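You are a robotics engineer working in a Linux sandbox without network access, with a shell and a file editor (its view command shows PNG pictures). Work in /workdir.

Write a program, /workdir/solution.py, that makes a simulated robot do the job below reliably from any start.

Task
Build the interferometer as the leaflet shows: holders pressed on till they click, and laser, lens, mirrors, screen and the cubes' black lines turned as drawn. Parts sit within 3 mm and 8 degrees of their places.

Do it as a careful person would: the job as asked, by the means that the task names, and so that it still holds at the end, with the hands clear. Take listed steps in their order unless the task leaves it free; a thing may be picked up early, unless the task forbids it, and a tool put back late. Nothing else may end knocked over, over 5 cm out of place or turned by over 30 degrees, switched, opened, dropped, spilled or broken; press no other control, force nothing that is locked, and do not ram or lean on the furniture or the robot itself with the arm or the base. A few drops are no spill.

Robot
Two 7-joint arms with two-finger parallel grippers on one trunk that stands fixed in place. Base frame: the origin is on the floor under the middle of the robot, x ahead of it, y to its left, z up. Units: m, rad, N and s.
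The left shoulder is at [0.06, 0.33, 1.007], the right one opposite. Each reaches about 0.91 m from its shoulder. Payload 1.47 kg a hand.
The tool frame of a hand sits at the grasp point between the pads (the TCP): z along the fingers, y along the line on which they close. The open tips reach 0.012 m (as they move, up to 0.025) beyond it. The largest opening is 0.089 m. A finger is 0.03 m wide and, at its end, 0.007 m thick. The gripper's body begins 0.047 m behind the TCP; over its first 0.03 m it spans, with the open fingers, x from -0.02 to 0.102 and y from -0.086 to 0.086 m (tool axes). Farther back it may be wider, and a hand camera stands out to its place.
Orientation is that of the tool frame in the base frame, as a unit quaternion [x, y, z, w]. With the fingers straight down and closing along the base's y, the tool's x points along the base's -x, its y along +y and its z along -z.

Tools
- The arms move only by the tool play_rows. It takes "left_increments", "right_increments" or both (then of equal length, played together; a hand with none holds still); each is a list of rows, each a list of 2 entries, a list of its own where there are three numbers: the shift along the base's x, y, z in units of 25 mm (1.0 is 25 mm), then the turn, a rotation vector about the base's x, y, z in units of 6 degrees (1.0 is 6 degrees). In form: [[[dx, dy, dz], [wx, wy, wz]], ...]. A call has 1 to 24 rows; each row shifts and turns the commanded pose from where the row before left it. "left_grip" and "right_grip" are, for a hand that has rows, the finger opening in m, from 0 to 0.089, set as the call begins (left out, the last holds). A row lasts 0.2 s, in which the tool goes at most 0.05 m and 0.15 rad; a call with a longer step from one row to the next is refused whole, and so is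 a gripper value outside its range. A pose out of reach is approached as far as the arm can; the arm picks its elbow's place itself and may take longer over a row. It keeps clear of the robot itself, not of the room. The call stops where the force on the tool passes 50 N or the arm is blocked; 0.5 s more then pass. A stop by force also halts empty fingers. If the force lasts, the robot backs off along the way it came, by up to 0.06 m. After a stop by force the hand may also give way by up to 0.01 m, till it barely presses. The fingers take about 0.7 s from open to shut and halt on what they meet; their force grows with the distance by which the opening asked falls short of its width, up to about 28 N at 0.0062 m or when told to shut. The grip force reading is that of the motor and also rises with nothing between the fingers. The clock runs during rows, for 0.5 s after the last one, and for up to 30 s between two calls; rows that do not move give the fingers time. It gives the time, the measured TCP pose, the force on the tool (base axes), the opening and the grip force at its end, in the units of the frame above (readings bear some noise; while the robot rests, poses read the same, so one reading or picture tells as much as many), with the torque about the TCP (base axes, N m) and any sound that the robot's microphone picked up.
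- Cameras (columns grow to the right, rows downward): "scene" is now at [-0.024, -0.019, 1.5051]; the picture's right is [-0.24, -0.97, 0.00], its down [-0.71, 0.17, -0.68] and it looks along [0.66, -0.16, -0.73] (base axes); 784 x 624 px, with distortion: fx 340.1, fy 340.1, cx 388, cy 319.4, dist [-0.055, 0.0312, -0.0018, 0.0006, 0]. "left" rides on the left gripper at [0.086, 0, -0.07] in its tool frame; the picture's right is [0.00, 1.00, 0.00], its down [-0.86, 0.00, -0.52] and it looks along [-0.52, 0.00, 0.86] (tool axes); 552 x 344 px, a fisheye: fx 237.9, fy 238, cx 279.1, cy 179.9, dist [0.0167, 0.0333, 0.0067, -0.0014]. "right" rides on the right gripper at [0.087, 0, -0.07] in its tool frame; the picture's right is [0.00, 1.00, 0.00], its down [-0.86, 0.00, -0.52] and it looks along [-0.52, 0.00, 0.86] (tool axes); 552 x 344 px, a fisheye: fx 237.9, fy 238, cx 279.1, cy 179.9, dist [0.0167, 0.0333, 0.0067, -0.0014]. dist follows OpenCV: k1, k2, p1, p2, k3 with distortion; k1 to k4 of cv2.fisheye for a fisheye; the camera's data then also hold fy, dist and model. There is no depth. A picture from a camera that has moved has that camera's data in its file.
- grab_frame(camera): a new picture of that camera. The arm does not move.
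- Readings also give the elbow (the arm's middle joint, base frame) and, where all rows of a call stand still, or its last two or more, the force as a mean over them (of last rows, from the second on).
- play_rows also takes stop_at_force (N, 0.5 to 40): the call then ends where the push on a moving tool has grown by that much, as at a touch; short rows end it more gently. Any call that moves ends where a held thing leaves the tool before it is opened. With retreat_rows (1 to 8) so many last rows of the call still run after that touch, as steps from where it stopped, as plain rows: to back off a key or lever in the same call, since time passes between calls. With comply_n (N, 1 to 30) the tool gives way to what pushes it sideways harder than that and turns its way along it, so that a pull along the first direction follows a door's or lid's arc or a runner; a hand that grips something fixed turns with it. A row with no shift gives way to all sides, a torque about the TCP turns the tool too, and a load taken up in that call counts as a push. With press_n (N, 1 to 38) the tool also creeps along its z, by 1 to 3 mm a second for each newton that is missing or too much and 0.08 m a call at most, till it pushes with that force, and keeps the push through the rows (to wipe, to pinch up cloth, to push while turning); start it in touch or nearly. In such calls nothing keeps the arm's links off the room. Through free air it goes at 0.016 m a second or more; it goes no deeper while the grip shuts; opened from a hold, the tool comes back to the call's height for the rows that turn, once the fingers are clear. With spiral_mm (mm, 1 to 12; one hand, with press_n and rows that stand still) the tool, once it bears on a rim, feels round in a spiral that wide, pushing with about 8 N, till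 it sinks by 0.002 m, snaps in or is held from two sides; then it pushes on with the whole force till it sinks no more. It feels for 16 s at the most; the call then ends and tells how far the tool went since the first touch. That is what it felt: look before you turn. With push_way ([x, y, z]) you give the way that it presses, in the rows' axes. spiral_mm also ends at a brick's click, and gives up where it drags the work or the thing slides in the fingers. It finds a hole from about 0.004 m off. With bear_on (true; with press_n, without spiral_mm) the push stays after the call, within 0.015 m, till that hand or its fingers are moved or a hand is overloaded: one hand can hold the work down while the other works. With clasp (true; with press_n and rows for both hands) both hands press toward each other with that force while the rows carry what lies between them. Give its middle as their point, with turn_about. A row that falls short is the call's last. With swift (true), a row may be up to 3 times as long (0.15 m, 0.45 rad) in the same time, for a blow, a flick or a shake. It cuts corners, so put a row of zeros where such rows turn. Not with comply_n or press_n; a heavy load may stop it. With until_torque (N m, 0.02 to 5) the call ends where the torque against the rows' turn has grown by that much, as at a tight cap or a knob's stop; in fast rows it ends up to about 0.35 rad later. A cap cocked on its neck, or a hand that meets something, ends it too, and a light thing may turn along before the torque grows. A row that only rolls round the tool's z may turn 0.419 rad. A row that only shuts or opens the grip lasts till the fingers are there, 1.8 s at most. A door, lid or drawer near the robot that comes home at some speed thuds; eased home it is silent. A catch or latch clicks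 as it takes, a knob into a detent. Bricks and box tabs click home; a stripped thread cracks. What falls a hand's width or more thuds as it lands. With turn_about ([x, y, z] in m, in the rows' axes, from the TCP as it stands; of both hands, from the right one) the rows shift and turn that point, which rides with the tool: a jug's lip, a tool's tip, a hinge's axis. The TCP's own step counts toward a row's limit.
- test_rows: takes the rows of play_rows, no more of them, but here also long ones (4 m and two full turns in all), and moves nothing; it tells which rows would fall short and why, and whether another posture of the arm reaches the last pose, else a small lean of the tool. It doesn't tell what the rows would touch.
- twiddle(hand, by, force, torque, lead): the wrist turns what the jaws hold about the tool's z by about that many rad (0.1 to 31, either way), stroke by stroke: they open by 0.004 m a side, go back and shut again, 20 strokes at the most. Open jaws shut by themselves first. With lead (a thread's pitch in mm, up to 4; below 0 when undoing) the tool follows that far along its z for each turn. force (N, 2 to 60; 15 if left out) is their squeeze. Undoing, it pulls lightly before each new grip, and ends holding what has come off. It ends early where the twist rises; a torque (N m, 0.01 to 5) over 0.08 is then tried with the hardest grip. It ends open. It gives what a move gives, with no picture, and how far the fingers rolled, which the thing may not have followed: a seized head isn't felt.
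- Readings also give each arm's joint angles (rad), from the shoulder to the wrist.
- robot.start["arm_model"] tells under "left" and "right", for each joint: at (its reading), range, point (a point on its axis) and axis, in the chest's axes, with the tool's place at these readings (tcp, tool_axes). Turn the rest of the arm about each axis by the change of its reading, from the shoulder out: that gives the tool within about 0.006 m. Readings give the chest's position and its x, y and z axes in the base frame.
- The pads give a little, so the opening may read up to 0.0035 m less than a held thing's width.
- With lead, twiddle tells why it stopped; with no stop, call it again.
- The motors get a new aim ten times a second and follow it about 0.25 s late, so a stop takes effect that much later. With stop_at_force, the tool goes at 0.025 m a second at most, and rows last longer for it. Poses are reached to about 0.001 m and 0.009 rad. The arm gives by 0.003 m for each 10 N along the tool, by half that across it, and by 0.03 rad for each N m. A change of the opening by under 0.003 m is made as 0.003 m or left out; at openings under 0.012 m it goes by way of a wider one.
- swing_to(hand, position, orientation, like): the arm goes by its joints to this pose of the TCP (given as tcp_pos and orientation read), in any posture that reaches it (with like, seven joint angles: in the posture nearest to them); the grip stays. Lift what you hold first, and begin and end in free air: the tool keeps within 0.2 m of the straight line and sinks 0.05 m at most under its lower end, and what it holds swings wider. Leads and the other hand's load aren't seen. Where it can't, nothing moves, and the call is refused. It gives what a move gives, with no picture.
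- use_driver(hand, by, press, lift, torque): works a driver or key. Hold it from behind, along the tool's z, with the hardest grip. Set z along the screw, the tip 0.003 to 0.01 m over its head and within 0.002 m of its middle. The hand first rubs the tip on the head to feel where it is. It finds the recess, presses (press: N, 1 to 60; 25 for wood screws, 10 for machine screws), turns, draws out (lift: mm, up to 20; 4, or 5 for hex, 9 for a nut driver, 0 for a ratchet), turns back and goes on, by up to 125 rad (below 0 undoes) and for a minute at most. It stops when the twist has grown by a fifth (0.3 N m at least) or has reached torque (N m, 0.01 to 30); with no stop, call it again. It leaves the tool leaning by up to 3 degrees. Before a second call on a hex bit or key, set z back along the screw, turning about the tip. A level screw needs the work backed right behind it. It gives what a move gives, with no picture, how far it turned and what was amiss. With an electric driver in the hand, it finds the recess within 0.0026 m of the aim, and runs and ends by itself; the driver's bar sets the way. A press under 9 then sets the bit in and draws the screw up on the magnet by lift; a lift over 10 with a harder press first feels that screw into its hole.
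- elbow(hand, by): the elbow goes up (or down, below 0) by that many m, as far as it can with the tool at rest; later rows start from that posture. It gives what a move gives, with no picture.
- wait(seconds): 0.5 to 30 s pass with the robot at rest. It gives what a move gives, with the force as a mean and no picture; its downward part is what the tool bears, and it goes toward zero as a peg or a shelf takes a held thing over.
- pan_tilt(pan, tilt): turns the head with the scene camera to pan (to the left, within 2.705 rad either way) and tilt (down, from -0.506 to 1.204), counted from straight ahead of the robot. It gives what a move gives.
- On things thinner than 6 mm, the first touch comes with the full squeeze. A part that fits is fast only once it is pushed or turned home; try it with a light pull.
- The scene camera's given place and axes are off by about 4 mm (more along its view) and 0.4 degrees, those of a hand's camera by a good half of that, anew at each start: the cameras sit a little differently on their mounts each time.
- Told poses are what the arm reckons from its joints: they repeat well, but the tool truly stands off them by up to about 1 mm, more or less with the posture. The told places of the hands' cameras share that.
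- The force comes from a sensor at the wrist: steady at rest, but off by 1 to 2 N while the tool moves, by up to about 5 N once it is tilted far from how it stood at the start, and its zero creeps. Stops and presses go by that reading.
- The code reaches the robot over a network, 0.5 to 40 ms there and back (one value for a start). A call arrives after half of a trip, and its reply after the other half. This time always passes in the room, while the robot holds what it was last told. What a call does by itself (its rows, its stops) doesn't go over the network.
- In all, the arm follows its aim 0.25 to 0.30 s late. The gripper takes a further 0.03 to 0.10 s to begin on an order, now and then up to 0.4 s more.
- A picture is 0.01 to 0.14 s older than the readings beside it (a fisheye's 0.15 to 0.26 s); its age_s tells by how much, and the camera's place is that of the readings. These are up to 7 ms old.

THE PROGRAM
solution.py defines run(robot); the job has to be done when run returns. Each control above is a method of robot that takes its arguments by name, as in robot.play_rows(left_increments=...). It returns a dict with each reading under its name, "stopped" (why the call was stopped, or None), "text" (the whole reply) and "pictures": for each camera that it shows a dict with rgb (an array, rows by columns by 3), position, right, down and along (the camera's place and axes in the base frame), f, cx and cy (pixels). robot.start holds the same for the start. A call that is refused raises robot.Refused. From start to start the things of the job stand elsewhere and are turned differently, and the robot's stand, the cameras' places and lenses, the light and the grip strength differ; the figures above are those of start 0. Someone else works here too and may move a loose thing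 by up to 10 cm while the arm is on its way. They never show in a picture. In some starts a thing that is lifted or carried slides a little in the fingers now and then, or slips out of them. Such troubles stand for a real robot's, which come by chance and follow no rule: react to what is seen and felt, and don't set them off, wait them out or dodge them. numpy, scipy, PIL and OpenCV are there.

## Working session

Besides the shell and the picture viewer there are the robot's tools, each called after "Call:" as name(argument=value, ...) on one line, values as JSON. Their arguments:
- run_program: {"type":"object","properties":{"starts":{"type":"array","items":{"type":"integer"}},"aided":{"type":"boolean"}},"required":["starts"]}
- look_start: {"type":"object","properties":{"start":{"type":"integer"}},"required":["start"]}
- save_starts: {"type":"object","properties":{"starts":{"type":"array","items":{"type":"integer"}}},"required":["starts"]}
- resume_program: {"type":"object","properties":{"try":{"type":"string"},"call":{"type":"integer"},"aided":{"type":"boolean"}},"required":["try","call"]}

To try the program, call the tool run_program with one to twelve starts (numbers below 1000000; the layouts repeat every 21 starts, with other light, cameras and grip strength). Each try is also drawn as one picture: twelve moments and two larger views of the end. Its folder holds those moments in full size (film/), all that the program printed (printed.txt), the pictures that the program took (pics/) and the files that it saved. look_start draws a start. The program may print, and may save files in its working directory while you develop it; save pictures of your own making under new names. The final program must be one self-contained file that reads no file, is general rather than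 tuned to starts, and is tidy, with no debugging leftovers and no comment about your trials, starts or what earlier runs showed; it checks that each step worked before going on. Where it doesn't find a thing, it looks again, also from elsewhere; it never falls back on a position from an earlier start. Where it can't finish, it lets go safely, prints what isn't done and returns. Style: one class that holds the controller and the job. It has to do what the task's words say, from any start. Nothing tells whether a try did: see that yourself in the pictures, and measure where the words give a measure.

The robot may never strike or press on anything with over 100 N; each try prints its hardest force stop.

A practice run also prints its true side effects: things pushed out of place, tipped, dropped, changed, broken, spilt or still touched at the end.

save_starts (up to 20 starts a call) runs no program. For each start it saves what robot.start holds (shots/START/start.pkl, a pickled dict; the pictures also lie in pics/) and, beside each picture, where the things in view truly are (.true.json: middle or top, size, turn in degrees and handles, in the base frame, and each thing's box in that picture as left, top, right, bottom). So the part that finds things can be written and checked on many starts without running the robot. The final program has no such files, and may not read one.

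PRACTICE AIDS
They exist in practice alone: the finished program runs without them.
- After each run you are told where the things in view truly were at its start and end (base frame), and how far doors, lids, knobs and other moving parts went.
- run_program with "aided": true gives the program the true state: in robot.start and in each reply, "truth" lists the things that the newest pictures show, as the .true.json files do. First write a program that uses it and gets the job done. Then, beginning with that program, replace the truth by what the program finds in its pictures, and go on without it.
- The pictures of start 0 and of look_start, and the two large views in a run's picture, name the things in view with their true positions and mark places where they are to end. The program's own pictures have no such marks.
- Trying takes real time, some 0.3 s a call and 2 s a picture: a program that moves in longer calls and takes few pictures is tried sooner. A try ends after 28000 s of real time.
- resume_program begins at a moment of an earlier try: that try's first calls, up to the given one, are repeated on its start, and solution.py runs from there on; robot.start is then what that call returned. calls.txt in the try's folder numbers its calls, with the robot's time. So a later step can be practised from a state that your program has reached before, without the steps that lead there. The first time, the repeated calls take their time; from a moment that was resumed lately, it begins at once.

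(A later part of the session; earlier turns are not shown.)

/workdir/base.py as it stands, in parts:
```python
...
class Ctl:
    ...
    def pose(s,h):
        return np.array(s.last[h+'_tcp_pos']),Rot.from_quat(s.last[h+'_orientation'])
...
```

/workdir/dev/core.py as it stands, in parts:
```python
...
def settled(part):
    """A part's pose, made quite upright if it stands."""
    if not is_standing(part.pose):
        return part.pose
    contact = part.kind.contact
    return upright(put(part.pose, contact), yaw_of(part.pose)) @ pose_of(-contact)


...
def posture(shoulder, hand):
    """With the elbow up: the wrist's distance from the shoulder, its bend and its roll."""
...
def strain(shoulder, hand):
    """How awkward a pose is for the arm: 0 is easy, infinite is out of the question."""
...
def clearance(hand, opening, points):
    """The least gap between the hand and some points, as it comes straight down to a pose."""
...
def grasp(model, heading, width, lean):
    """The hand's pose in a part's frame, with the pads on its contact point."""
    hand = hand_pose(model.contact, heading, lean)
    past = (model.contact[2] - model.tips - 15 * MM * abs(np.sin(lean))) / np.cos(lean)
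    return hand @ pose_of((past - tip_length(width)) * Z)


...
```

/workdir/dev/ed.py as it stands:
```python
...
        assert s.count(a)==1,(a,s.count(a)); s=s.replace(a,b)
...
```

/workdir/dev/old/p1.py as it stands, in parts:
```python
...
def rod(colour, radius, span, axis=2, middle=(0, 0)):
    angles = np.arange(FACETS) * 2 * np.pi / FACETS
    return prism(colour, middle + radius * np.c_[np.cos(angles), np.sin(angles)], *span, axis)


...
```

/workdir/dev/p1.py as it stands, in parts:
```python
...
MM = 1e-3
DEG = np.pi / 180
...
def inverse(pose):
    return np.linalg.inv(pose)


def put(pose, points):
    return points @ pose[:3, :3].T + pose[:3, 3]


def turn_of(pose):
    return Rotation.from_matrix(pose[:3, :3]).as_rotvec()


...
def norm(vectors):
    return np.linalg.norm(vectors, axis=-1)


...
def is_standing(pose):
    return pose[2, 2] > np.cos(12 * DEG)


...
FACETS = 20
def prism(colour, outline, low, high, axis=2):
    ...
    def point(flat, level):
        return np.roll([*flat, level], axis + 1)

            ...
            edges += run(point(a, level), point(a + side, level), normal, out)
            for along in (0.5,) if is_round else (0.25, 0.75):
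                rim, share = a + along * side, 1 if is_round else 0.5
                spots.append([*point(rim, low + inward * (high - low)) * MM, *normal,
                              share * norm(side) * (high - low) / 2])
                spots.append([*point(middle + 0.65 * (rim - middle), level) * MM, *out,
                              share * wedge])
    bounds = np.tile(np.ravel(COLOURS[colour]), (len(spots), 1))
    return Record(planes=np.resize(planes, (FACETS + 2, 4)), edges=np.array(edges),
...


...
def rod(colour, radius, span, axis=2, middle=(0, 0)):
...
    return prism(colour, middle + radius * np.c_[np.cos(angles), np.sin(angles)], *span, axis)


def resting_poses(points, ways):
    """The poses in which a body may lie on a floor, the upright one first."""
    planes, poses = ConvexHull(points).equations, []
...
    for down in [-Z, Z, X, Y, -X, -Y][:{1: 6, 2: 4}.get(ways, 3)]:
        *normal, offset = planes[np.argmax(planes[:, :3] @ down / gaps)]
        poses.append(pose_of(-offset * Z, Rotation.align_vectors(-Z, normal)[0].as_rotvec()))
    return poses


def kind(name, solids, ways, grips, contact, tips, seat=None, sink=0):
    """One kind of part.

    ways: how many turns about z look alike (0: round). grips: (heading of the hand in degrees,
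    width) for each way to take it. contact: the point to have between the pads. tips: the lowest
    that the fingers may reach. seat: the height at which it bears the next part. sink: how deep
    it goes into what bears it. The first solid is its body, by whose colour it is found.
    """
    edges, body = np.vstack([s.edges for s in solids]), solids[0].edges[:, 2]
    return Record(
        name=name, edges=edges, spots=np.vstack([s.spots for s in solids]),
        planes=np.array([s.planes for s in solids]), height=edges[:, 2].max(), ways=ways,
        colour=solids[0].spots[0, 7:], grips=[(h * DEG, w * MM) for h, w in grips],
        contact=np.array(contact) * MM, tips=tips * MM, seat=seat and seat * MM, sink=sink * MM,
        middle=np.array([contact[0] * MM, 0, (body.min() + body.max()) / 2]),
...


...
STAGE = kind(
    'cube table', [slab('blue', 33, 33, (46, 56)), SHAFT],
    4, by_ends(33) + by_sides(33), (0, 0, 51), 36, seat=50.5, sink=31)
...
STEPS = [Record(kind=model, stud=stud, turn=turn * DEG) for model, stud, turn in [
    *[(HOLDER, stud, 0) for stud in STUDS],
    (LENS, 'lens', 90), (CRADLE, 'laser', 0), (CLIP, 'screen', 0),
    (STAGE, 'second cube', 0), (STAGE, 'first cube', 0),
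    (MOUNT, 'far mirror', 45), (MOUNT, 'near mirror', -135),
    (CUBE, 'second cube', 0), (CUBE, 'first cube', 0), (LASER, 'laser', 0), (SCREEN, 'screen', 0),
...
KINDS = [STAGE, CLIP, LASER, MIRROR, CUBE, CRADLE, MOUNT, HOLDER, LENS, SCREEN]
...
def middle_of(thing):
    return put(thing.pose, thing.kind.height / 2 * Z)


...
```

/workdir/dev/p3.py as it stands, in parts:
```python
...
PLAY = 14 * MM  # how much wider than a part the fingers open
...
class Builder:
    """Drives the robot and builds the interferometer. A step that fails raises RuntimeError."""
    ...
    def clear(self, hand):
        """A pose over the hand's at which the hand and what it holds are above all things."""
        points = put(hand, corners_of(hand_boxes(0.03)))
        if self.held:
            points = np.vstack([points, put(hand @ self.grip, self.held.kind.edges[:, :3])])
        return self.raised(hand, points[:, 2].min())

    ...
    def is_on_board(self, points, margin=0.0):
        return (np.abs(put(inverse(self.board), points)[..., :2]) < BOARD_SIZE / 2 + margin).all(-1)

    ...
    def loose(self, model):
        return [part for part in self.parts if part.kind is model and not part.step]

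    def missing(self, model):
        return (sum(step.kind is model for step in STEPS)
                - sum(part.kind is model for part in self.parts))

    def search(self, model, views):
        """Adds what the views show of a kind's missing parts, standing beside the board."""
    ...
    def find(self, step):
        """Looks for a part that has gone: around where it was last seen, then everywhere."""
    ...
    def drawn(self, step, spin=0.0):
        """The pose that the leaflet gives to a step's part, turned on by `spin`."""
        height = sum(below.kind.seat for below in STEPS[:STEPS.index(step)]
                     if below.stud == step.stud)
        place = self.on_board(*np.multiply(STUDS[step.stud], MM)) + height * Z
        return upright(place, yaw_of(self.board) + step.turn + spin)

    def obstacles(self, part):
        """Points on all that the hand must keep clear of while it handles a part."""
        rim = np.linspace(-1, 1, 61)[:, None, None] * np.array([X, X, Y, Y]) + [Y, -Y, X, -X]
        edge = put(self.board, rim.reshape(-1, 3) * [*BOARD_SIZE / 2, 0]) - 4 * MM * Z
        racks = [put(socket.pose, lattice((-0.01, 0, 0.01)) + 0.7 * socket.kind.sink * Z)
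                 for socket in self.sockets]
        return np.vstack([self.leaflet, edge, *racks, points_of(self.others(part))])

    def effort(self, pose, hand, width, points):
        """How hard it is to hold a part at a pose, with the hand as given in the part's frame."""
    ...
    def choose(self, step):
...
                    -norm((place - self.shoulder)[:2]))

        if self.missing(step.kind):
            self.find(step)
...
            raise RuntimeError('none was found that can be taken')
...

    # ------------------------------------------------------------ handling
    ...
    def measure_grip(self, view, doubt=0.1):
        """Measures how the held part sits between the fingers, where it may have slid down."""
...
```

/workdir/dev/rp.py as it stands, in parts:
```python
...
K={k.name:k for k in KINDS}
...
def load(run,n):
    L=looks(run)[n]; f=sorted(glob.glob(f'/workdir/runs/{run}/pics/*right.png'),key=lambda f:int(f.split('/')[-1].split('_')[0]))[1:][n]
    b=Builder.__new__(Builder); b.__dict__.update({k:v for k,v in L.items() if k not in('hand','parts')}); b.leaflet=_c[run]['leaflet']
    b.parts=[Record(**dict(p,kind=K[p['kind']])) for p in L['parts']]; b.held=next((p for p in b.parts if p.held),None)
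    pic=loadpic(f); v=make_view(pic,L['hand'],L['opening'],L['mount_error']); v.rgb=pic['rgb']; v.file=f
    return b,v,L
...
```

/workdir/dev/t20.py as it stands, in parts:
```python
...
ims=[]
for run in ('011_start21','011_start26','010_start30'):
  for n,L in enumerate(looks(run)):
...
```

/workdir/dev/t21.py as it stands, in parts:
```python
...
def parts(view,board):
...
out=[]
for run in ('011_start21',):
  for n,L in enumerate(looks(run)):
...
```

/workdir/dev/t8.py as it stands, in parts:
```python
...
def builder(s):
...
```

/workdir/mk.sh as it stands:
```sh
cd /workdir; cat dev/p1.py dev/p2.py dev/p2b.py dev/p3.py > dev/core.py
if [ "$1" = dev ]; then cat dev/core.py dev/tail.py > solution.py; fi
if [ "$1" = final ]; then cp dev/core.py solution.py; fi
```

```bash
        if not -3 * MM < short() < slack and not (self.reading['stopped'] and short() < 0):
            raise RuntimeError('it does not go home')

    def press(self, pose):
        """Presses the held holder onto the stud at a pose, till it clicks.

        The arm gives under load and would push outward, so each step leans toward the shoulder
        and follows the sideways force.
        """
        self.go_exactly(self.hand_for(pose, HOLDER.sink + 0.004), stride=0.01)
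        home = self.hand_for(pose)
        down = -Z - 0.3 * unit((home[:3, 3] - self.shoulder) * [1, 1, 0])
        self.move(shifted(home, -2 * MM * Z), stride=0.005, touch=4)
        arrived = True
        while 'snap' not in self.reading['text']:
            force, short = self.force(), self.hand()[2, 3] - home[2, 3]
            if not arrived or force[2] > 43 or short < -0.018 or not self.is_gripping():
                raise RuntimeError('it does not click')
            push = (7 * MM if force[2] < 25 else 4 * MM) * down + 0.15 * MM * force * [1, 1, 0]
            arrived = self.move(shifted(self.aim, push), stride=0.004)

    def release(self, pose):
        """Moves the resting part to the middle and turn of a pose, lets go of it and draws back."""
        part, hand = self.held, self.hand_for(pose)
        if part.kind is HOLDER:
            self.ease()
        else:
            self.move(shifted(hand, (self.hand() - hand)[2, 3] * Z), stride=0.006)
        self.set_fingers(self.width + PLAY)
        self.held, part.pose = None, pose
        self.go(self.above(part, self.aim), stride=0.012, rests=3)

    def set_down(self, pose):
        """Sets the held part down, to take it anew."""
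        board = self.board
        self.hover(pose)
        if not is_near(board, self.board):
            raise RuntimeError('the board has moved')
        self.lower(pose)
        self.release(pose)

    def put_away(self, step):
        """Sets the held part down wherever that is easiest, standing if it can be."""
        points = self.obstacles(self.held)
        hold = Record(cost=0, hand=inverse(self.grip), width=self.width)
        for goals in self.resting_places(step, points):
            plans = self.stopovers([hold], goals, points)
            if plans:
                return self.set_down(plans[self.misses % 3 * len(plans) // 6].stopover)
        raise RuntimeError('there is no place to set it down')

    def sits_as_drawn(self, part, step, views):
        """Measures a part that should be in its place."""
        spin = wrap(yaw_of(part.pose) - yaw_of(self.drawn(step)))
        period = 2 * np.pi / step.kind.ways
        goal = self.drawn(step, spin - wrap(spin, period))
        score, pose = locate(step.kind, goal, views, self.others(part), 0.004, 20, SEATED)
        if score > LIKE:
            part.pose = pose
        return score > LIKE and is_near(goal, pose, 4.5 * DEG)

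    def check(self, part, step, views):
        """Books a part if it sits as drawn, by the views or else by a closer look from all sides."""
        good = (self.sits_as_drawn(part, step, views) or self.sits_as_drawn(
            part, step, self.look_around(put(part.pose, part.kind.middle), 0.17)))
        part.step = step if good else None
        return good

    def build(self, step):
        """Does an entry of the leaflet, or moves its part on toward that."""
        if not self.held:
            part, plan = self.approach(step)
            self.take(part, plan.hand)
            if plan.stopover is not None:
                return self.set_down(plan.stopover)
        elif self.misses > 1:
            return self.put_away(step)
        part, spin = self.held, self.carry(step)
        (self.press if step.kind is HOLDER else self.lower)(self.seat(step, spin))
        self.release(self.drawn(step, spin))
        if step.kind is HOLDER:
            part.step = step
        elif not self.check(part, step, [self.look()]):
            raise RuntimeError('it does not sit as drawn')

    def inspect(self):
        """Looks at the top part on each stud. Those that don't sit as drawn are to be done again."""
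        views = [self.look_at(self.on_board(x, y, 0.06), 0.19)
                 for x, y in ((-0.07, -0.075), (0.075, -0.06), (0.1, 0.04))]
        for stud in STUDS:
            part = self.stack(stud)[-1]
            nearest = sorted(views, key=lambda view: norm((view.pose - part.pose)[:3, 3]))
            self.check(part, part.step, nearest[:2])

    def recover(self):
        """Gets the hand clear after a mishap."""
        self.ease()
        self.misses += 1
        if self.held and not self.is_gripping():
            self.held.pose = self.hand() @ self.grip
            self.lose(self.held)
            self.held = None
        self.move(self.clear(self.aim), stride=0.012)

    def attempt(self, what, action, *arguments):
        """Does something. Where that goes wrong, it says so, recovers and gives None."""
        try:
            return action(*arguments)
        except (RuntimeError, self.robot.Refused) as trouble:
            print(f'{what}: {trouble}')
            self.recover()
            return None

    def get_ready(self):
        """Parks the left hand, and brings the right one over the table with its elbow up."""
        parked = hand_pose((0.36, 0.42, 1.1), np.pi)
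        self.robot.play_rows(left_increments=rows_between(self.hand('left'), parked, 0.04, np.pi))
        hand = hand_pose((0.66, -0.27, 1.05), 0, 20 * DEG)
        self.reading = self.robot.swing_to(
            hand='right', position=hand[:3, 3].tolist(), like=[0, 0, 0, 1.6, 0, 1.3, 0],
            orientation=Rotation.from_matrix(hand[:3, :3]).as_quat().tolist())
        self.aim = self.hand()

    def assemble(self):
        """Works through the leaflet in its order, till all is done or one entry keeps failing."""
        tries = [0] * len(STEPS)
        while self.undone():
            step = self.undone()[0]
            tries[STEPS.index(step)] += 1
            if max(tries) > TRIES:
                break
            self.attempt(name_of(step), self.build, step)
            if not self.undone():
                self.attempt('the last look', self.inspect)
        for _ in range(3):
            if self.held:
                self.attempt('letting go', self.put_away, step)

    def run(self):
        self.get_ready()
        views = next(filter(None, (self.attempt('the board', self.calibrate)
                                   for _ in range(TRIES))), None)
        if views:
            self.survey(views)
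            self.assemble()
        self.move(shifted(self.clear(self.aim), 0.05 * Z))
        for step in self.undone():
            print('not done:', name_of(step))


def name_of(step):
    return f'the {step.kind.name} for the {step.stud}'


def run(robot):
    Builder(robot).run()
EOF
python3 - <<'EOF'
def edit(f,*pairs):
    s=open(f).read()
    for a,b in pairs:
        assert s.count(a)==1,(a,s.count(a)); s=s.replace(a,b)
    open(f,'w').write(s)
edit('/workdir/dev/p1.py',("import ConvexHull","import ConvexHull, KDTree"),
('''def is_near(one, other):
    change = inverse(one) @ other
    return norm(change[:3, 3]) < 4 * MM and norm(turn_of(change)) < 6 * DEG''','''def spread_out(places, gap):
    """The places, without those that are within a gap of an earlier one."""
    kept = []
    while len(places):
        kept.append(places[0])
        places = places[norm(places - places[0]) > gap]
    return kept


def is_near(one, other, angle=6 * DEG):
    change = inverse(one) @ other
    return norm(change[:3, 3]) < 4 * MM and norm(turn_of(change)) < angle'''))
edit('/workdir/dev/p2.py',('''    places, kept = WORKSPACE[peaks][np.argsort(-match[peaks])] + level * Z, []
    while len(places):
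        kept.append(places[0])
        places = places[norm(places - places[0]) > 0.018]
    return kept
''','''    return spread_out(WORKSPACE[peaks][np.argsort(-match[peaks])] + level * Z, 0.018)
'''))
edit('/workdir/dev/p3.py',('''        """The pairs of a hold and a pose to set the part down in, the easiest first."""
        plans = [Record(cost=hold.cost + self.effort(goal, hold.hand, hold.width, points),
                        hand=hold.hand, width=hold.width, stopover=goal)
                 for hold in holds for goal in goals]
''','''        """Poses to set a part down in, each with its best hold, the easiest first."""
        plans = []
        for goal in goals:
            plans.append(Record(cost=np.inf))
            for hold in holds:
                if hold.cost < plans[-1].cost:
                    cost = hold.cost + self.effort(goal, hold.hand, hold.width, points)
                    if cost < plans[-1].cost:
                        plans[-1] = Record(cost=cost, hand=hold.hand, width=hold.width, stopover=goal)
'''),('''            plans = self.stopovers(holds, goals, points)
            for plan in list({id(plan.stopover): None or plan for plan in plans[:40][::-1]}.values())[::-1][:6]:
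''','''            for plan in self.stopovers(holds, goals, points)[:8]:
'''))
EOF
cat > dev/ed.py <<'EOF'
def edit(f,*pairs):
    f='/workdir/dev/'+f; s=open(f).read()
    for a,b in pairs:
        assert s.count(a)==1,(a,s.count(a)); s=s.replace(a,b)
    open(f,'w').write(s)
EOF
cat > dev/t8.py <<'EOF'
import sys,time,pickle; sys.path[:0]=['/workdir','/workdir/dev']
from core import *
K={k.name:k for k in KINDS}
def builder(s):
    d=pickle.load(open(f'/workdir/v/lay{s}.pkl','rb'))
    b=Builder(Record(start=pickle.load(open(f'/workdir/shots/{s-21}/start.pkl','rb'))))
    b.board,b.level,b.bench,b.leaflet=d['board'],d['level'],d['bench'],d['leaflet']
    b.parts=[Record(kind=K[n],pose=p,score=1,step=None) for n,p in d['parts']]
    for p in b.parts:
        if p.kind is MIRROR and p.pose[0,1]<0: p.pose=p.pose@upright((0,0,0),np.pi)
    b.sockets = [Record(kind=p.kind, pose=settled(p)) for p in b.parts if p.kind in RACKED]
    return b
if __name__=='__main__':
  for s in map(int,sys.argv[1:]):
    b=builder(s); t0=time.time(); out=[]
    for step in STEPS:
        p,pl=b.choose(step)
        out.append('%s%s:%.0f/%.1f%s'%(step.kind.name[:2],round(pl.width*1e3) if step.kind is LASER else '',np.degrees(np.arccos(-pl.hand[2,2])),pl.cost,'' if pl.stopover is None else 'STOP'))
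        p.pose=b.drawn(step); p.step=step
    print(s,b.board[:2,3].round(2),'%.0fs'%(time.time()-t0),*out[5:],flush=True)
EOF
sh mk.sh; export OMP_NUM_THREADS=1 OPENBLAS_NUM_THREADS=1; python3 -c "
import sys; sys.path[:0]=['/workdir/dev']
from core import *
for k in KINDS: print(k.name,(k.middle/MM).round(1),[((-r[2,:3]).round(2).tolist(),round(put(r,k.middle)[2]/MM,1)) for r in k.rests])
"; (python3 dev/t8.py 21 22 23 24 25 26 > v/o1.txt 2>&1 &  python3 dev/t8.py 27 28 29 30 31 32 > v/o2.txt 2>&1; wait); cat v/o1.txt v/o2.txt
```

```text
cube table [ 0.  0. 51.] [([-0.0, -0.0, -1.0], np.float64(51.0)), ([0.0, -0.0, 1.0], np.float64(5.0)), ([0.98, -0.0, -0.22], np.float64(17.2))]
screen clip [ 0.   0.  53.2] [([-0.0, -0.0, -1.0], np.float64(53.2)), ([0.0, -0.0, 1.0], np.float64(7.2)), ([0.9, -0.0, -0.44], np.float64(29.2)), ([-0.0, 1.0, -0.0], np.float64(6.5))]
laser [ 4.8  0.  12.5] [([-0.0, -0.0, -1.0], np.float64(12.5)), ([0.0, -0.0, 1.0], np.float64(12.6)), ([1.0, -0.0, -0.0], np.float64(29.8)), ([-0.0, 1.0, -0.0], np.float64(9.0)), ([-1.0, -0.0, -0.0], np.float64(29.8)), ([-0.0, -1.0, -0.0], np.float64(9.0))]
mirror slide [ 0.   0.  18.2] [([-0.0, -0.0, -1.0], np.float64(18.2)), ([0.0, -0.0, 1.0], np.float64(18.2)), ([1.0, -0.0, -0.0], np.float64(16.0)), ([-0.0, 1.0, -0.0], np.float64(4.0)), ([-1.0, -0.0, -0.0], np.float64(16.0)), ([-0.0, -1.0, -0.0], np.float64(4.2))]
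beam splitter cube [ 0.   0.  12.5] [([-0.0, -0.0, -1.0], np.float64(12.5)), ([0.0, -0.0, 1.0], np.float64(12.6)), ([1.0, -0.0, -0.0], np.float64(12.3)), ([-0.0, 1.0, -0.0], np.float64(12.3))]
laser cradle [ 0.   0.  51.5] [([-0.0, -0.0, -1.0], np.float64(51.5)), ([0.0, -0.0, 1.0], np.float64(5.5)), ([0.9, -0.0, -0.44], np.float64(28.4)), ([-0.0, 0.99, -0.15], np.float64(13.7))]
kinematic mount [ 0.   0.  52.5] [([-0.23, 0.92, -0.32], np.float64(22.7)), ([0.0, -0.0, 1.0], np.float64(23.5)), ([0.87, 0.38, -0.31], np.float64(22.0)), ([-0.29, 0.91, -0.31], np.float64(22.1)), ([-0.77, 0.56, -0.3], np.float64(21.4)), ([-0.0, -1.0, -0.04], np.float64(8.3))]
holder [ 0.  0. 23.] [([-0.0, -0.0, -1.0], np.float64(23.0)), ([0.0, -0.0, 1.0], np.float64(20.3)), ([1.0, -0.06, 0.08], np.float64(13.8))]
lens post [ 0.  0. 64.] [([-0.0, -0.0, -1.0], np.float64(64.0)), ([0.16, -0.0, 0.99], np.float64(16.5)), ([0.99, -0.0, -0.16], np.float64(16.6)), ([0.0, 1.0, 0.01], np.float64(6.2))]
screen [ 0.  0. 25.] [([-0.0, -0.0, -1.0], np.float64(25.0)), ([0.0, -0.0, 1.0], np.float64(25.0)), ([1.0, -0.0, -0.0], np.float64(25.0)), ([-0.0, 1.0, -0.0], np.float64(2.5))]
21 [ 0.69 -0.22] 3s ho:0/0.0 ho:0/0.0 le:15/2.2 la:28/6.3 sc:5/0.8 cu:30/4.5 cu:0/0.2 ki:13/1.7 ki:5/8.9 be:2/0.5 be:2/0.8 la60:0/1.5 sc:5/0.6 mi:0/0.1 mi:0/0.6
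22 [ 0.73 -0.16] 3s ho:0/0.0 ho:0/0.0 le:20/2.8 la:32/6.1 sc:15/2.1 cu:38/5.3 cu:0/0.2 ki:18/2.3 ki:20/8.2 be:2/0.3 be:2/0.5 la18:23/3.5 sc:15/1.9 mi:2/0.4 mi:0/0.7
23 [ 0.7  -0.24] 4s ho:0/0.0 ho:0/0.0 le:15/2.3 la:30/7.2 sc:10/1.3 cu:32/4.6 cu:0/0.3 ki:15/2.0 ki:2/0.9 be:0/6.1 be:0/0.8 la18:2/1.5 sc:10/1.3 mi:0/0.1 mi:0/0.6
24 [ 0.74 -0.15] 5s ho:0/0.0 ho:0/0.0 le:23/3.3 la:32/8.9 sc:20/2.7 cu:40/4.7STOP cu:0/0.2 ki:23/3.0 ki:10/1.9 be:2/2.0 be:0/0.5 la60:2/3.6 sc:20/2.5 mi:5/0.7 mi:0/0.6
25 [ 0.74 -0.28] 3s ho:0/0.0 ho:0/0.0 le:13/1.8 la:25/6.0 sc:18/2.3 cu:30/4.9 cu:0/0.2 ki:10/1.4 ki:0/0.6 be:2/0.5 be:2/0.3 la60:15/9.8 sc:15/2.1 mi:0/0.1 mi:0/0.6
26 [ 0.67 -0.31] 3s ho:0/0.0 ho:0/0.0 le:2/0.5 la:15/4.4 sc:0/0.1 cu:20/2.9 cu:0/0.2 ki:0/0.4 ki:0/1.3 be:0/0.3 be:2/0.4 la18:0/1.2 sc:0/0.0 mi:0/0.1 mi:0/0.6
27 [ 0.73 -0.19] 3s ho:0/0.0 ho:0/0.0 le:18/2.5 la:30/7.0 sc:15/2.0 cu:35/5.5 cu:0/0.2 ki:15/2.0 ki:2/1.2 be:0/0.3 be:0/0.4 la18:0/0.3 sc:15/1.9 mi:0/0.1 mi:0/0.6
28 [ 0.74 -0.17] 4s ho:0/0.0 ho:0/0.0 le:18/2.6 la:32/5.5 sc:18/2.3 cu:35/5.2 cu:0/0.2 ki:15/2.2 ki:10/2.1 be:0/0.0 be:2/0.3 la18:20/3.5 sc:15/2.0 mi:2/0.4 mi:0/0.7
29 [ 0.74 -0.24] 3s ho:0/0.0 ho:0/0.0 le:13/2.0 la:25/6.6 sc:20/2.6 cu:30/5.0 cu:0/0.3 ki:10/1.6 ki:0/0.5 be:2/0.4 be:0/0.5 la18:0/0.5 sc:20/2.5 mi:2/0.4 mi:0/0.5
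30 [ 0.63 -0.32] 3s ho:0/0.0 ho:0/0.0 le:0/0.2 la:13/4.3 sc:0/0.1 cu:15/2.5 cu:0/0.2 ki:0/0.1 ki:5/1.7 be:10/2.0 be:0/1.0 la18:0/0.5 sc:0/0.0 mi:0/0.1 mi:0/0.6
31 [ 0.69 -0.27] 3s ho:0/0.0 ho:0/0.0 le:10/1.6 la:23/6.1 sc:5/0.7 cu:28/3.9 cu:0/0.2 ki:10/1.4 ki:0/0.7 be:2/0.3 be:0/1.9 la18:0/0.5 sc:5/0.6 mi:0/0.1 mi:0/0.6
32 [ 0.67 -0.32] 3s ho:0/0.0 ho:0/0.0 le:2/0.8 la:15/4.3 sc:2/0.4 cu:20/2.9 cu:0/0.2 ki:0/0.2 ki:0/1.2 be:2/0.4 be:0/0.3 la18:43/7.7 sc:0/0.1 mi:0/0.1 mi:0/0.6
```

```bash
cd /workdir && export OMP_NUM_THREADS=1 OPENBLAS_NUM_THREADS=1 && python3 - <<'EOF'
import sys; sys.path.insert(0,'dev')
from ed import edit
edit('p1.py',
('''    return Record(planes=np.resize(planes, (FACETS + 2, 4)), edges=np.array(edges),
                  spots=np.c_[spots, bounds])''','''    return Record(planes=np.resize(planes, (FACETS + 2, 4)), edges=np.array(edges),
                  spots=np.c_[spots, bounds],
                  corners=[point(a, level) * MM for a in corners for level in (low, high)])'''),
("angles = np.arange(FACETS) * 2 * np.pi / FACETS","angles = (np.arange(FACETS) + 0.5) * 2 * np.pi / FACETS"),
("    gaps = -planes @ [*points.mean(0), 1]\n","    gaps = -planes @ [0, 0, 0.55 * points[:, 2].max(), 1]\n"),
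("rests=resting_poses(edges[:, :3], ways))","rests=resting_poses(np.vstack([s.corners for s in solids]), ways))"))
edit('p3.py',
('''        """The part for a step: one that is on the board already, else the farthest that stands."""
        def rank(part):
            place = put(part.pose, part.kind.middle)
            return (not self.is_on_board(place), not is_standing(part.pose),
                    -norm((place - self.shoulder)[:2]))

        if self.missing(step.kind):
            self.find(step)
        for part in sorted(self.loose(step.kind), key=rank):
            plan = self.plan(part, step)
            if plan:
                return part, plan
        raise RuntimeError('none was found that can be taken')
''','''        """The part for a step and its plan: one on the board, else the farthest that goes straight."""
        def rank(choice):
            place, plan = middle_of(choice[0]), choice[1]
            return (not self.is_on_board(place), plan.stopover is not None,
                    -norm((place - self.shoulder)[:2]))

        if self.missing(step.kind):
            self.find(step)
        choices = [(part, self.plan(part, step)) for part in self.loose(step.kind)]
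        choices = [(part, plan) for part, plan in choices if plan]
        if not choices:
            raise RuntimeError('none was found that can be taken')
        return min(choices, key=rank)
'''))
EOF
sh mk.sh; python3 -c "
import sys; sys.path[:0]=['/workdir/dev']
from core import *
for k in KINDS: print(k.name,*[str((-r[2,:3]).round(2).tolist()).replace(' ','')+'%.1f'%(put(r,k.middle)[2]/MM) for r in k.rests])
"; python3 dev/t8.py 24 22; python3 - <<'EOF'
import sys; sys.path[:0]=['/workdir/dev']
from t8 import *
b=builder(24)
for step in STEPS[:10]:
    p,pl=b.choose(step); p.pose=b.drawn(step); p.step=step
step=STEPS[10]; p=max(b.loose(STAGE),key=lambda p:p.pose[0,3]); pts=b.obstacles(p); print(p.pose[:3,3])
for lean in np.arange(30,50,2.5):
    r=[]
    for h,w in STAGE.grips:
        hand=grasp(STAGE,h,w,lean*DEG); e=b.effort(settled(p),hand,w,pts)
        if e<np.inf: r.append((round(h/DEG),round(e,1),[(round(strain(b.shoulder,b.drawn(step,s)@hand),1),round(posture(b.shoulder,b.drawn(step,s)@hand)[1]/DEG),round(clearance(b.drawn(step,s)@hand,w+PLAY,pts[norm((pts-b.drawn(step)[:3,3])[:,:2])>.033])/MM,1)) for s in np.arange(4)*np.pi/2]))
    print(lean,str(r).replace('np.float64',''))
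EOF
```

```text
cube table [-0.0,-0.0,-1.0]51.0 [0.0,-0.0,1.0]5.0 [0.98,-0.0,-0.22]17.2
screen clip [-0.0,-0.0,-1.0]53.2 [0.0,-0.0,1.0]7.2 [0.9,-0.0,-0.44]29.2 [-0.0,1.0,-0.01]6.5
laser [-0.0,-0.0,-1.0]12.5 [0.0,-0.0,1.0]12.6 [1.0,-0.0,-0.0]29.8 [-0.0,1.0,-0.0]9.0 [-1.0,-0.0,-0.0]29.8 [-0.0,-1.0,-0.0]9.0
mirror slide [-0.0,-0.0,-1.0]18.2 [0.0,-0.0,1.0]18.2 [1.0,-0.0,-0.0]16.0 [-0.0,1.0,-0.0]4.0 [-1.0,-0.0,-0.0]16.0 [-0.0,-1.0,-0.0]4.2
beam splitter cube [-0.0,-0.0,-1.0]12.5 [0.0,-0.0,1.0]12.6 [1.0,-0.0,-0.0]12.3 [-0.0,1.0,-0.0]12.3
laser cradle [-0.0,-0.0,-1.0]51.5 [0.0,-0.0,1.0]5.5 [0.9,-0.0,-0.44]28.4 [-0.0,0.99,-0.15]13.7
kinematic mount [-0.0,-0.0,-1.0]52.5 [-0.0,-0.73,0.69]10.3 [0.96,-0.0,-0.29]21.0 [-0.29,0.91,-0.31]22.1 [-0.96,-0.0,-0.29]21.0 [-0.0,-1.0,-0.04]8.2
holder [-0.0,-0.0,-1.0]23.0 [0.0,-0.0,1.0]20.3 [1.0,-0.0,0.08]13.8
lens post [-0.0,-0.0,-1.0]64.0 [0.0,-0.0,1.0]16.5 [0.99,-0.0,-0.17]16.7 [-0.0,1.0,-0.0]6.2
screen [-0.0,-0.0,-1.0]25.0 [0.0,-0.0,1.0]25.0 [1.0,-0.0,-0.0]25.0 [-0.0,1.0,-0.0]2.5
24 [ 0.74 -0.15] 31s ho:0/0.0 ho:0/0.0 le:23/3.3 la:32/8.9 sc:20/2.7 cu:5/0.7 cu:40/6.3 ki:23/3.0 ki:10/1.9 be:2/2.0 be:0/0.5 la60:2/3.6 sc:20/2.5 mi:5/0.7 mi:0/0.6
22 [ 0.73 -0.16] 16s ho:0/0.0 ho:0/0.0 le:20/2.8 la:32/6.1 sc:15/2.1 cu:38/5.3 cu:0/0.2 ki:18/2.3 ki:20/8.2 be:2/0.3 be:2/0.5 la18:23/3.5 sc:15/1.9 mi:2/0.4 mi:0/0.7
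[0.78987905 0.0773327  0.74692508]
30.0 []
32.5 []
35.0 []
37.5 [(0, (1.5), [(inf, 85, (20.4)), (inf, -22, (30.8)), ((1.8), 81, (20.4)), (inf, 120, (30.4))])]
40.0 [(0, (0.9), [(inf, 87, (20.1)), (inf, -20, (30.8)), ((2.0), 82, (20.1)), (inf, 122, (27.7))])]
42.5 [(0, (0.7), [(inf, 89, (19.8)), (inf, -15, (30.7)), ((2.2), 84, (19.8)), (inf, 124, (25.0))])]
45.0 [(0, (0.9), [(inf, 92, (19.6)), (inf, -11, (30.7)), (inf, 86, (19.6)), (inf, 126, (22.2))])]
47.5 [(0, (1.0), [(inf, 95, (19.5)), (inf, -6, (30.6)), (inf, 88, (19.5)), (inf, 128, (7.1))])]
```

```bash
cd /workdir && export OMP_NUM_THREADS=1 OPENBLAS_NUM_THREADS=1 && cat > dev/tail.py <<'EOF'


# ---- development tail
import pickle, time, os, traceback, copy
LOG = open('log.txt', 'w')
LOOKS = []
def log(*a):
    LOG.write(' '.join(str(x) for x in a) + '\n'); LOG.flush()
def fmt(p): return '(%.1f %.1f %.1f | %.1f %.1f %.1f)' % (*p[:3, 3] / MM, *turn_of(p) / DEG)
def fl(v, n=1): return '[' + ' '.join('%.*f' % (n, x) for x in v) + ']'
def snapshot(b):
    d = {k: copy.deepcopy(v) for k, v in vars(b).items() if k not in ('robot', 'reading', 'parts', 'held', 'leaflet', 'sockets')}
    d['parts'] = [dict(vars(p), kind=p.kind.name, held=p is b.held, step=None if p.step is None else STEPS.index(p.step)) for p in b.parts]
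    d['sockets'] = [(s.kind.name, s.pose) for s in b.sockets]
    return d
class Spy:
    def __init__(s, robot): s.r = robot; s.start = robot.start; s.Refused = robot.Refused; s.n = 0; s.truth = None
    def __getattr__(s, name):
        def call(**kw):
            r = getattr(s.r, name)(**kw); s.n += 1; b = s.b
            if name == 'grab_frame':
                LOOKS.append(dict(snapshot(b), call=s.n, hand=b.hand(), opening=b.reading['right_width'], truth=r.get('truth'), step=STEP[0], phase=STEP[1]))
                s.truth = r.get('truth')
                log('  #%d look %d' % (s.n, len(LOOKS) - 1))
            elif 'right_tcp_pos' in r:
                extra = [l for l in r['text'].split('\n') if not l.startswith(('left', 'right', 'chest', 'head', 'time', 'truth', 'stops so'))]
                e = np.array(r['right_tcp_pos']) - b.aim[:3, 3]
                log('  #%d t%.0f' % (s.n, r['time_s']), len(kw.get('right_increments', [])), fl(np.array(r['right_tcp_pos']) / MM), 'e', fl(e / MM), 'F', fl(r['right_force']), 'M', fl(r['right_torque'], 2), 'w%.1f' % (r['right_width'] / MM), 'T' if 'stop_at_force' in kw else '', ' '.join(extra).replace('(right hand): the force on the tool changed by as much as was asked', 'TOUCH').split('; the commanded')[0][:200], 'SNAP' if 'snap' in r['text'] else '', 'THUD' if 'thud' in r['text'] else '')
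            return r
        return call
STEP = ['', '']
_likeness = likeness
def likeness(model, pose, views, shifts=None):
    if shifts is not None: return _likeness(model, pose, views, shifts)
    r = _likeness(model, pose, views)
    if GRIP: log('    like', '%.2f' % r[0])
    return r
GRIP = []
_locate = locate
def locate(model, pose, views, *a, **k):
    s, p = _locate(model, pose, views, *a, **k)
    if STEP[1] not in ('survey', 'find'): log('    locate', model.name, '%.2f' % s, fmt(inverse(pose) @ p))
    return s, p
def traced(name):
    f = getattr(Builder, name)
    def g(self, *a, **k):
        if name == 'build': STEP[0] = a[0].kind.name + '@' + a[0].stud; log('==', STEP[0])
        elif name == 'inspect': STEP[0] = 'inspect'; log('== inspect')
        elif name not in ('measure_grip', 'set_board', 'match_anyhow'): log('-', name); STEP[1] = name
        grip, board = self.grip, self.board
        if name == 'measure_grip': GRIP.append(1)
        try: r = f(self, *a, **k)
        except RuntimeError as e:
            if name in ('build', 'calibrate', 'inspect', 'put_away'): log('!!', STEP, e)
            raise
        GRIP.clear()
        if name == 'measure_grip': log('    grip change', fl(turn_of(self.grip @ inverse(grip)) / DEG), 'contact', fl((put(self.grip, self.held.kind.contact) - put(grip, self.held.kind.contact)) / MM))
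        if name == 'set_board' and board is not None: log('    board', fmt(inverse(board) @ self.board))
        if name == 'approach': log('    plan lean %.0f width %.1f cost %.1f' % (np.degrees(np.arccos(-(settled(r[0]) @ r[1].hand)[2, 2])), self.width / MM, r[1].cost), '' if r[1].stopover is None else 'STOPOVER %s up %s' % (fl(r[1].stopover[:3, 3] / MM, 0), fl(r[1].stopover[2, :3], 2)))
        if name == 'calibrate': log('    mount', fmt(self.mount_error), 'board', fmt(self.board))
        if name == 'survey': log('    parts', *['%s:%.2f' % (p.kind.name[:7], p.score) for p in self.parts])
        if name == 'match_anyhow': log('    anyhow %.2f' % r[0], '' if r[1] is None else 'at %s up %s' % (fl(put(r[1], a[0].kind.middle) / MM, 0), fl(r[1][2, :3], 2)))
        if name == 'find':
            STEP[1] = 'approach'; p = self.parts[-1]
            log('    found', 'NOTHING' if self.missing(a[0].kind) else '%.2f at %s up %s' % (p.score, fl(put(p.pose, p.kind.middle) / MM, 0), fl(p.pose[2, :3], 2)))
        return r
    setattr(Builder, name, g)
for _n in 'build approach take carry lower press release check measure_grip set_board calibrate survey recover find match_anyhow set_down put_away inspect'.split():
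    traced(_n)
def run(robot):
    spy = Spy(robot); b = spy.b = Builder(spy); t = time.time()
    try: harness(b) if 'harness' in globals() else b.run()
    except Exception: log(traceback.format_exc()); print(traceback.format_exc()[-200:])
    pickle.dump(dict(looks=LOOKS, leaflet=b.leaflet), open('looks.pkl', 'wb'))
    print('real %.0f s, cpu %.0f s, calls %d' % (time.time() - t, time.process_time(), spy.n))
EOF
cat > mk.sh <<'EOF'
cd /workdir; cat dev/p1.py dev/p2.py dev/p2b.py dev/p3.py > dev/core.py
if [ "$1" = dev ]; then cat dev/core.py dev/tail.py $2 > solution.py; fi
if [ "$1" = final ]; then cp dev/core.py solution.py; fi
EOF
cat > dev/brief.py <<'EOF'
import sys,re
def brief(run,only=False):
    L=open(f'/workdir/runs/{run}/log.txt').read().split('\n'); out=[]; ph=''; cur=''; fz=[]
    def flush():
        nonlocal cur,fz
        if fz: cur+=' P[%s]'%' '.join(fz); fz=[]
    for l in L:
        if l.startswith('=='): flush(); out.append(cur); a=l[3:].replace(' ','').split('@'); cur=a[0][:7]+'@'+a[-1][:6]
        elif l.startswith('- '): flush(); ph=l[2:]; cur+=' '+ph.upper() if ph in('survey','put_away','set_down') else ''
        elif l.startswith('!!'): flush(); cur+=' !!'+l.split(']')[-1][:60]
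        elif l.startswith('DROP'): cur+=' '+l
        elif 'locate' in l:
            m=re.search(r'(\d\.\d\d) \((\S+) (\S+) (\S+) \| (\S+) (\S+) (\S+)\)',l); v=[float(x) for x in m.groups()[1:]]
            big=max(map(abs,v[:3]))>1.5 or (abs(v[5])>2.5 and 'holder' not in l)
            cur+=' %s%s'%({'approach':'A','check':'C','carry':'S'}.get(ph,ph[:2]),m[1][1:])+('(%s,%s,%s|%s)'%(m[2],m[3],m[4],m[7]) if big else '')
        elif 'plan lean' in l: cur+=' L%s'%l.split()[2]+(' '+l[l.index('STOP'):] if 'STOP' in l else '')
        elif ' anyhow ' in l: cur+=' any'+l.split()[1][1:]
        elif ' found ' in l: cur+=' '+l.strip()
        elif ' like ' in l: cur+=' '+l.split()[1][1:]
        elif 'grip change' in l:
            a=re.findall(r'\[(.*?)\]',l); c=a[1].split(); r=a[0].split()[1]
            if max(abs(float(x)) for x in c+[r])>1.4: cur+=' G(%s,%s|%s)'%(c[0],c[2],r)
        elif 'board (' in l and 'mount' not in l:
            v=[float(x) for x in re.findall(r'-?\d+\.\d',l)]
            if max(map(abs,v[:2]))>4.5: cur+=' BOARD(%.0f,%.0f,%.0f)'%(v[0],v[1],v[5])
        elif ph in('press','lower') and ' F [' in l:
            z=re.search(r'\[\S+ \S+ (\S+)\] e',l)[1]; f=re.search(r'F \[\S+ \S+ (\S+)\]',l)[1]
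            if len(fz)==0: z0=float(z); fz.append('')
            else: fz.append('%.1f:%.0f%s'%(z0-float(z),float(f),'S' if 'SNAP' in l else 'B' if 'blocked' in l else 'T' if 'TOUCH' in l else ''))
            if fz[0]=='' and len(fz)>1: fz.pop(0)
        elif 'Error' in l: cur+=' '+l
    flush(); out.append(cur)
    t=[l for l in L if re.match(r'  #\d+ t',l)][-1].split()[:2]
    if only: out=[o for o in out if re.search(r'!!|BOARD|G\(|STOP|found|DROP|inspect|Error',o)]
    return out+[' '.join(t)]
if __name__=='__main__':
    for r in sys.argv[1:]:
        if r!='-s': print('####',r); print('\n'.join(brief(r,'-s' in sys.argv)))
EOF
python3 - <<'EOF'
import sys; sys.path.insert(0,'/workdir/dev')
from ed import edit
edit('rp.py',("b.parts=[Record(**dict(p,kind=K[p['kind']])) for p in L['parts']];","b.sockets=[Record(kind=K[k],pose=p) for k,p in L.get('sockets',[])]; b.parts=[Record(**dict(p,kind=K[p['kind']],step=None if p.get('step') is None else STEPS[p['step']])) for p in L['parts']];"))
EOF
sh mk.sh dev; cat > dev/t22.py <<'EOF'
from rp import *
# in-hand measurement on the logged slide and on ordinary holds
import core
for run,ns in (('011_start26',(36,37)),('011_start21',(10,34,37,46,55,58,64,67,70,77))):
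  for n in ns:
    b,v,L=load(run,n)
    if not b.held: print(n,'nothing held'); continue
    g=b.grip; b.measure_grip(v); m=b.held.kind
    print(run,n,m.name,((put(v.hand@b.grip,m.contact)-put(v.hand@g,m.contact))/MM).round(1),(turn_of(b.grip@inverse(g))/DEG).round(1))
EOF
cd dev; python3 t22.py; python3 -m pyflakes core.py 2>&1 | head
```

```text
011_start26 36 lens post [0.1 0.6 0.3] [ 0.3 -0.1  0.1]
011_start26 37 lens post [ 0.   0.4 -3.6] [ 0.3 -0.1 -0. ]
011_start21 10 holder [ 0.3 -0.3  0.2] [0.1 0.2 0. ]
011_start21 34 laser cradle [ 0.4 -0.1 -0. ] [-0.   0.2 -0. ]
011_start21 37 screen clip [-0.2 -0.  -0.3] [-0.1 -0.2  0.2]
011_start21 46 cube table [ 0.4 -0.5 -0.5] [ 0.1 -0.  -0.1]
011_start21 55 kinematic mount [ 0.4  0.6 -0.1] [-0.5 -1.  -0.9]
011_start21 58 beam splitter cube [-0.6 -0.7  0.3] [ 0.1 -0.6  0.1]
011_start21 64 laser [ 0.3  0.5 -0.3] [-0.   0.2 -0.1]
011_start21 67 screen [-0.4 -0.3 -0.2] [-0.  -0.2 -0.2]
011_start21 70 mirror slide [-0.1  0.3 -0.2] [-0.2 -0.2  0.4]
011_start21 77 mirror slide [-0.7  0.  -0.2] [0.  0.7 0.6]
python3.13: No module named pyflakes
```

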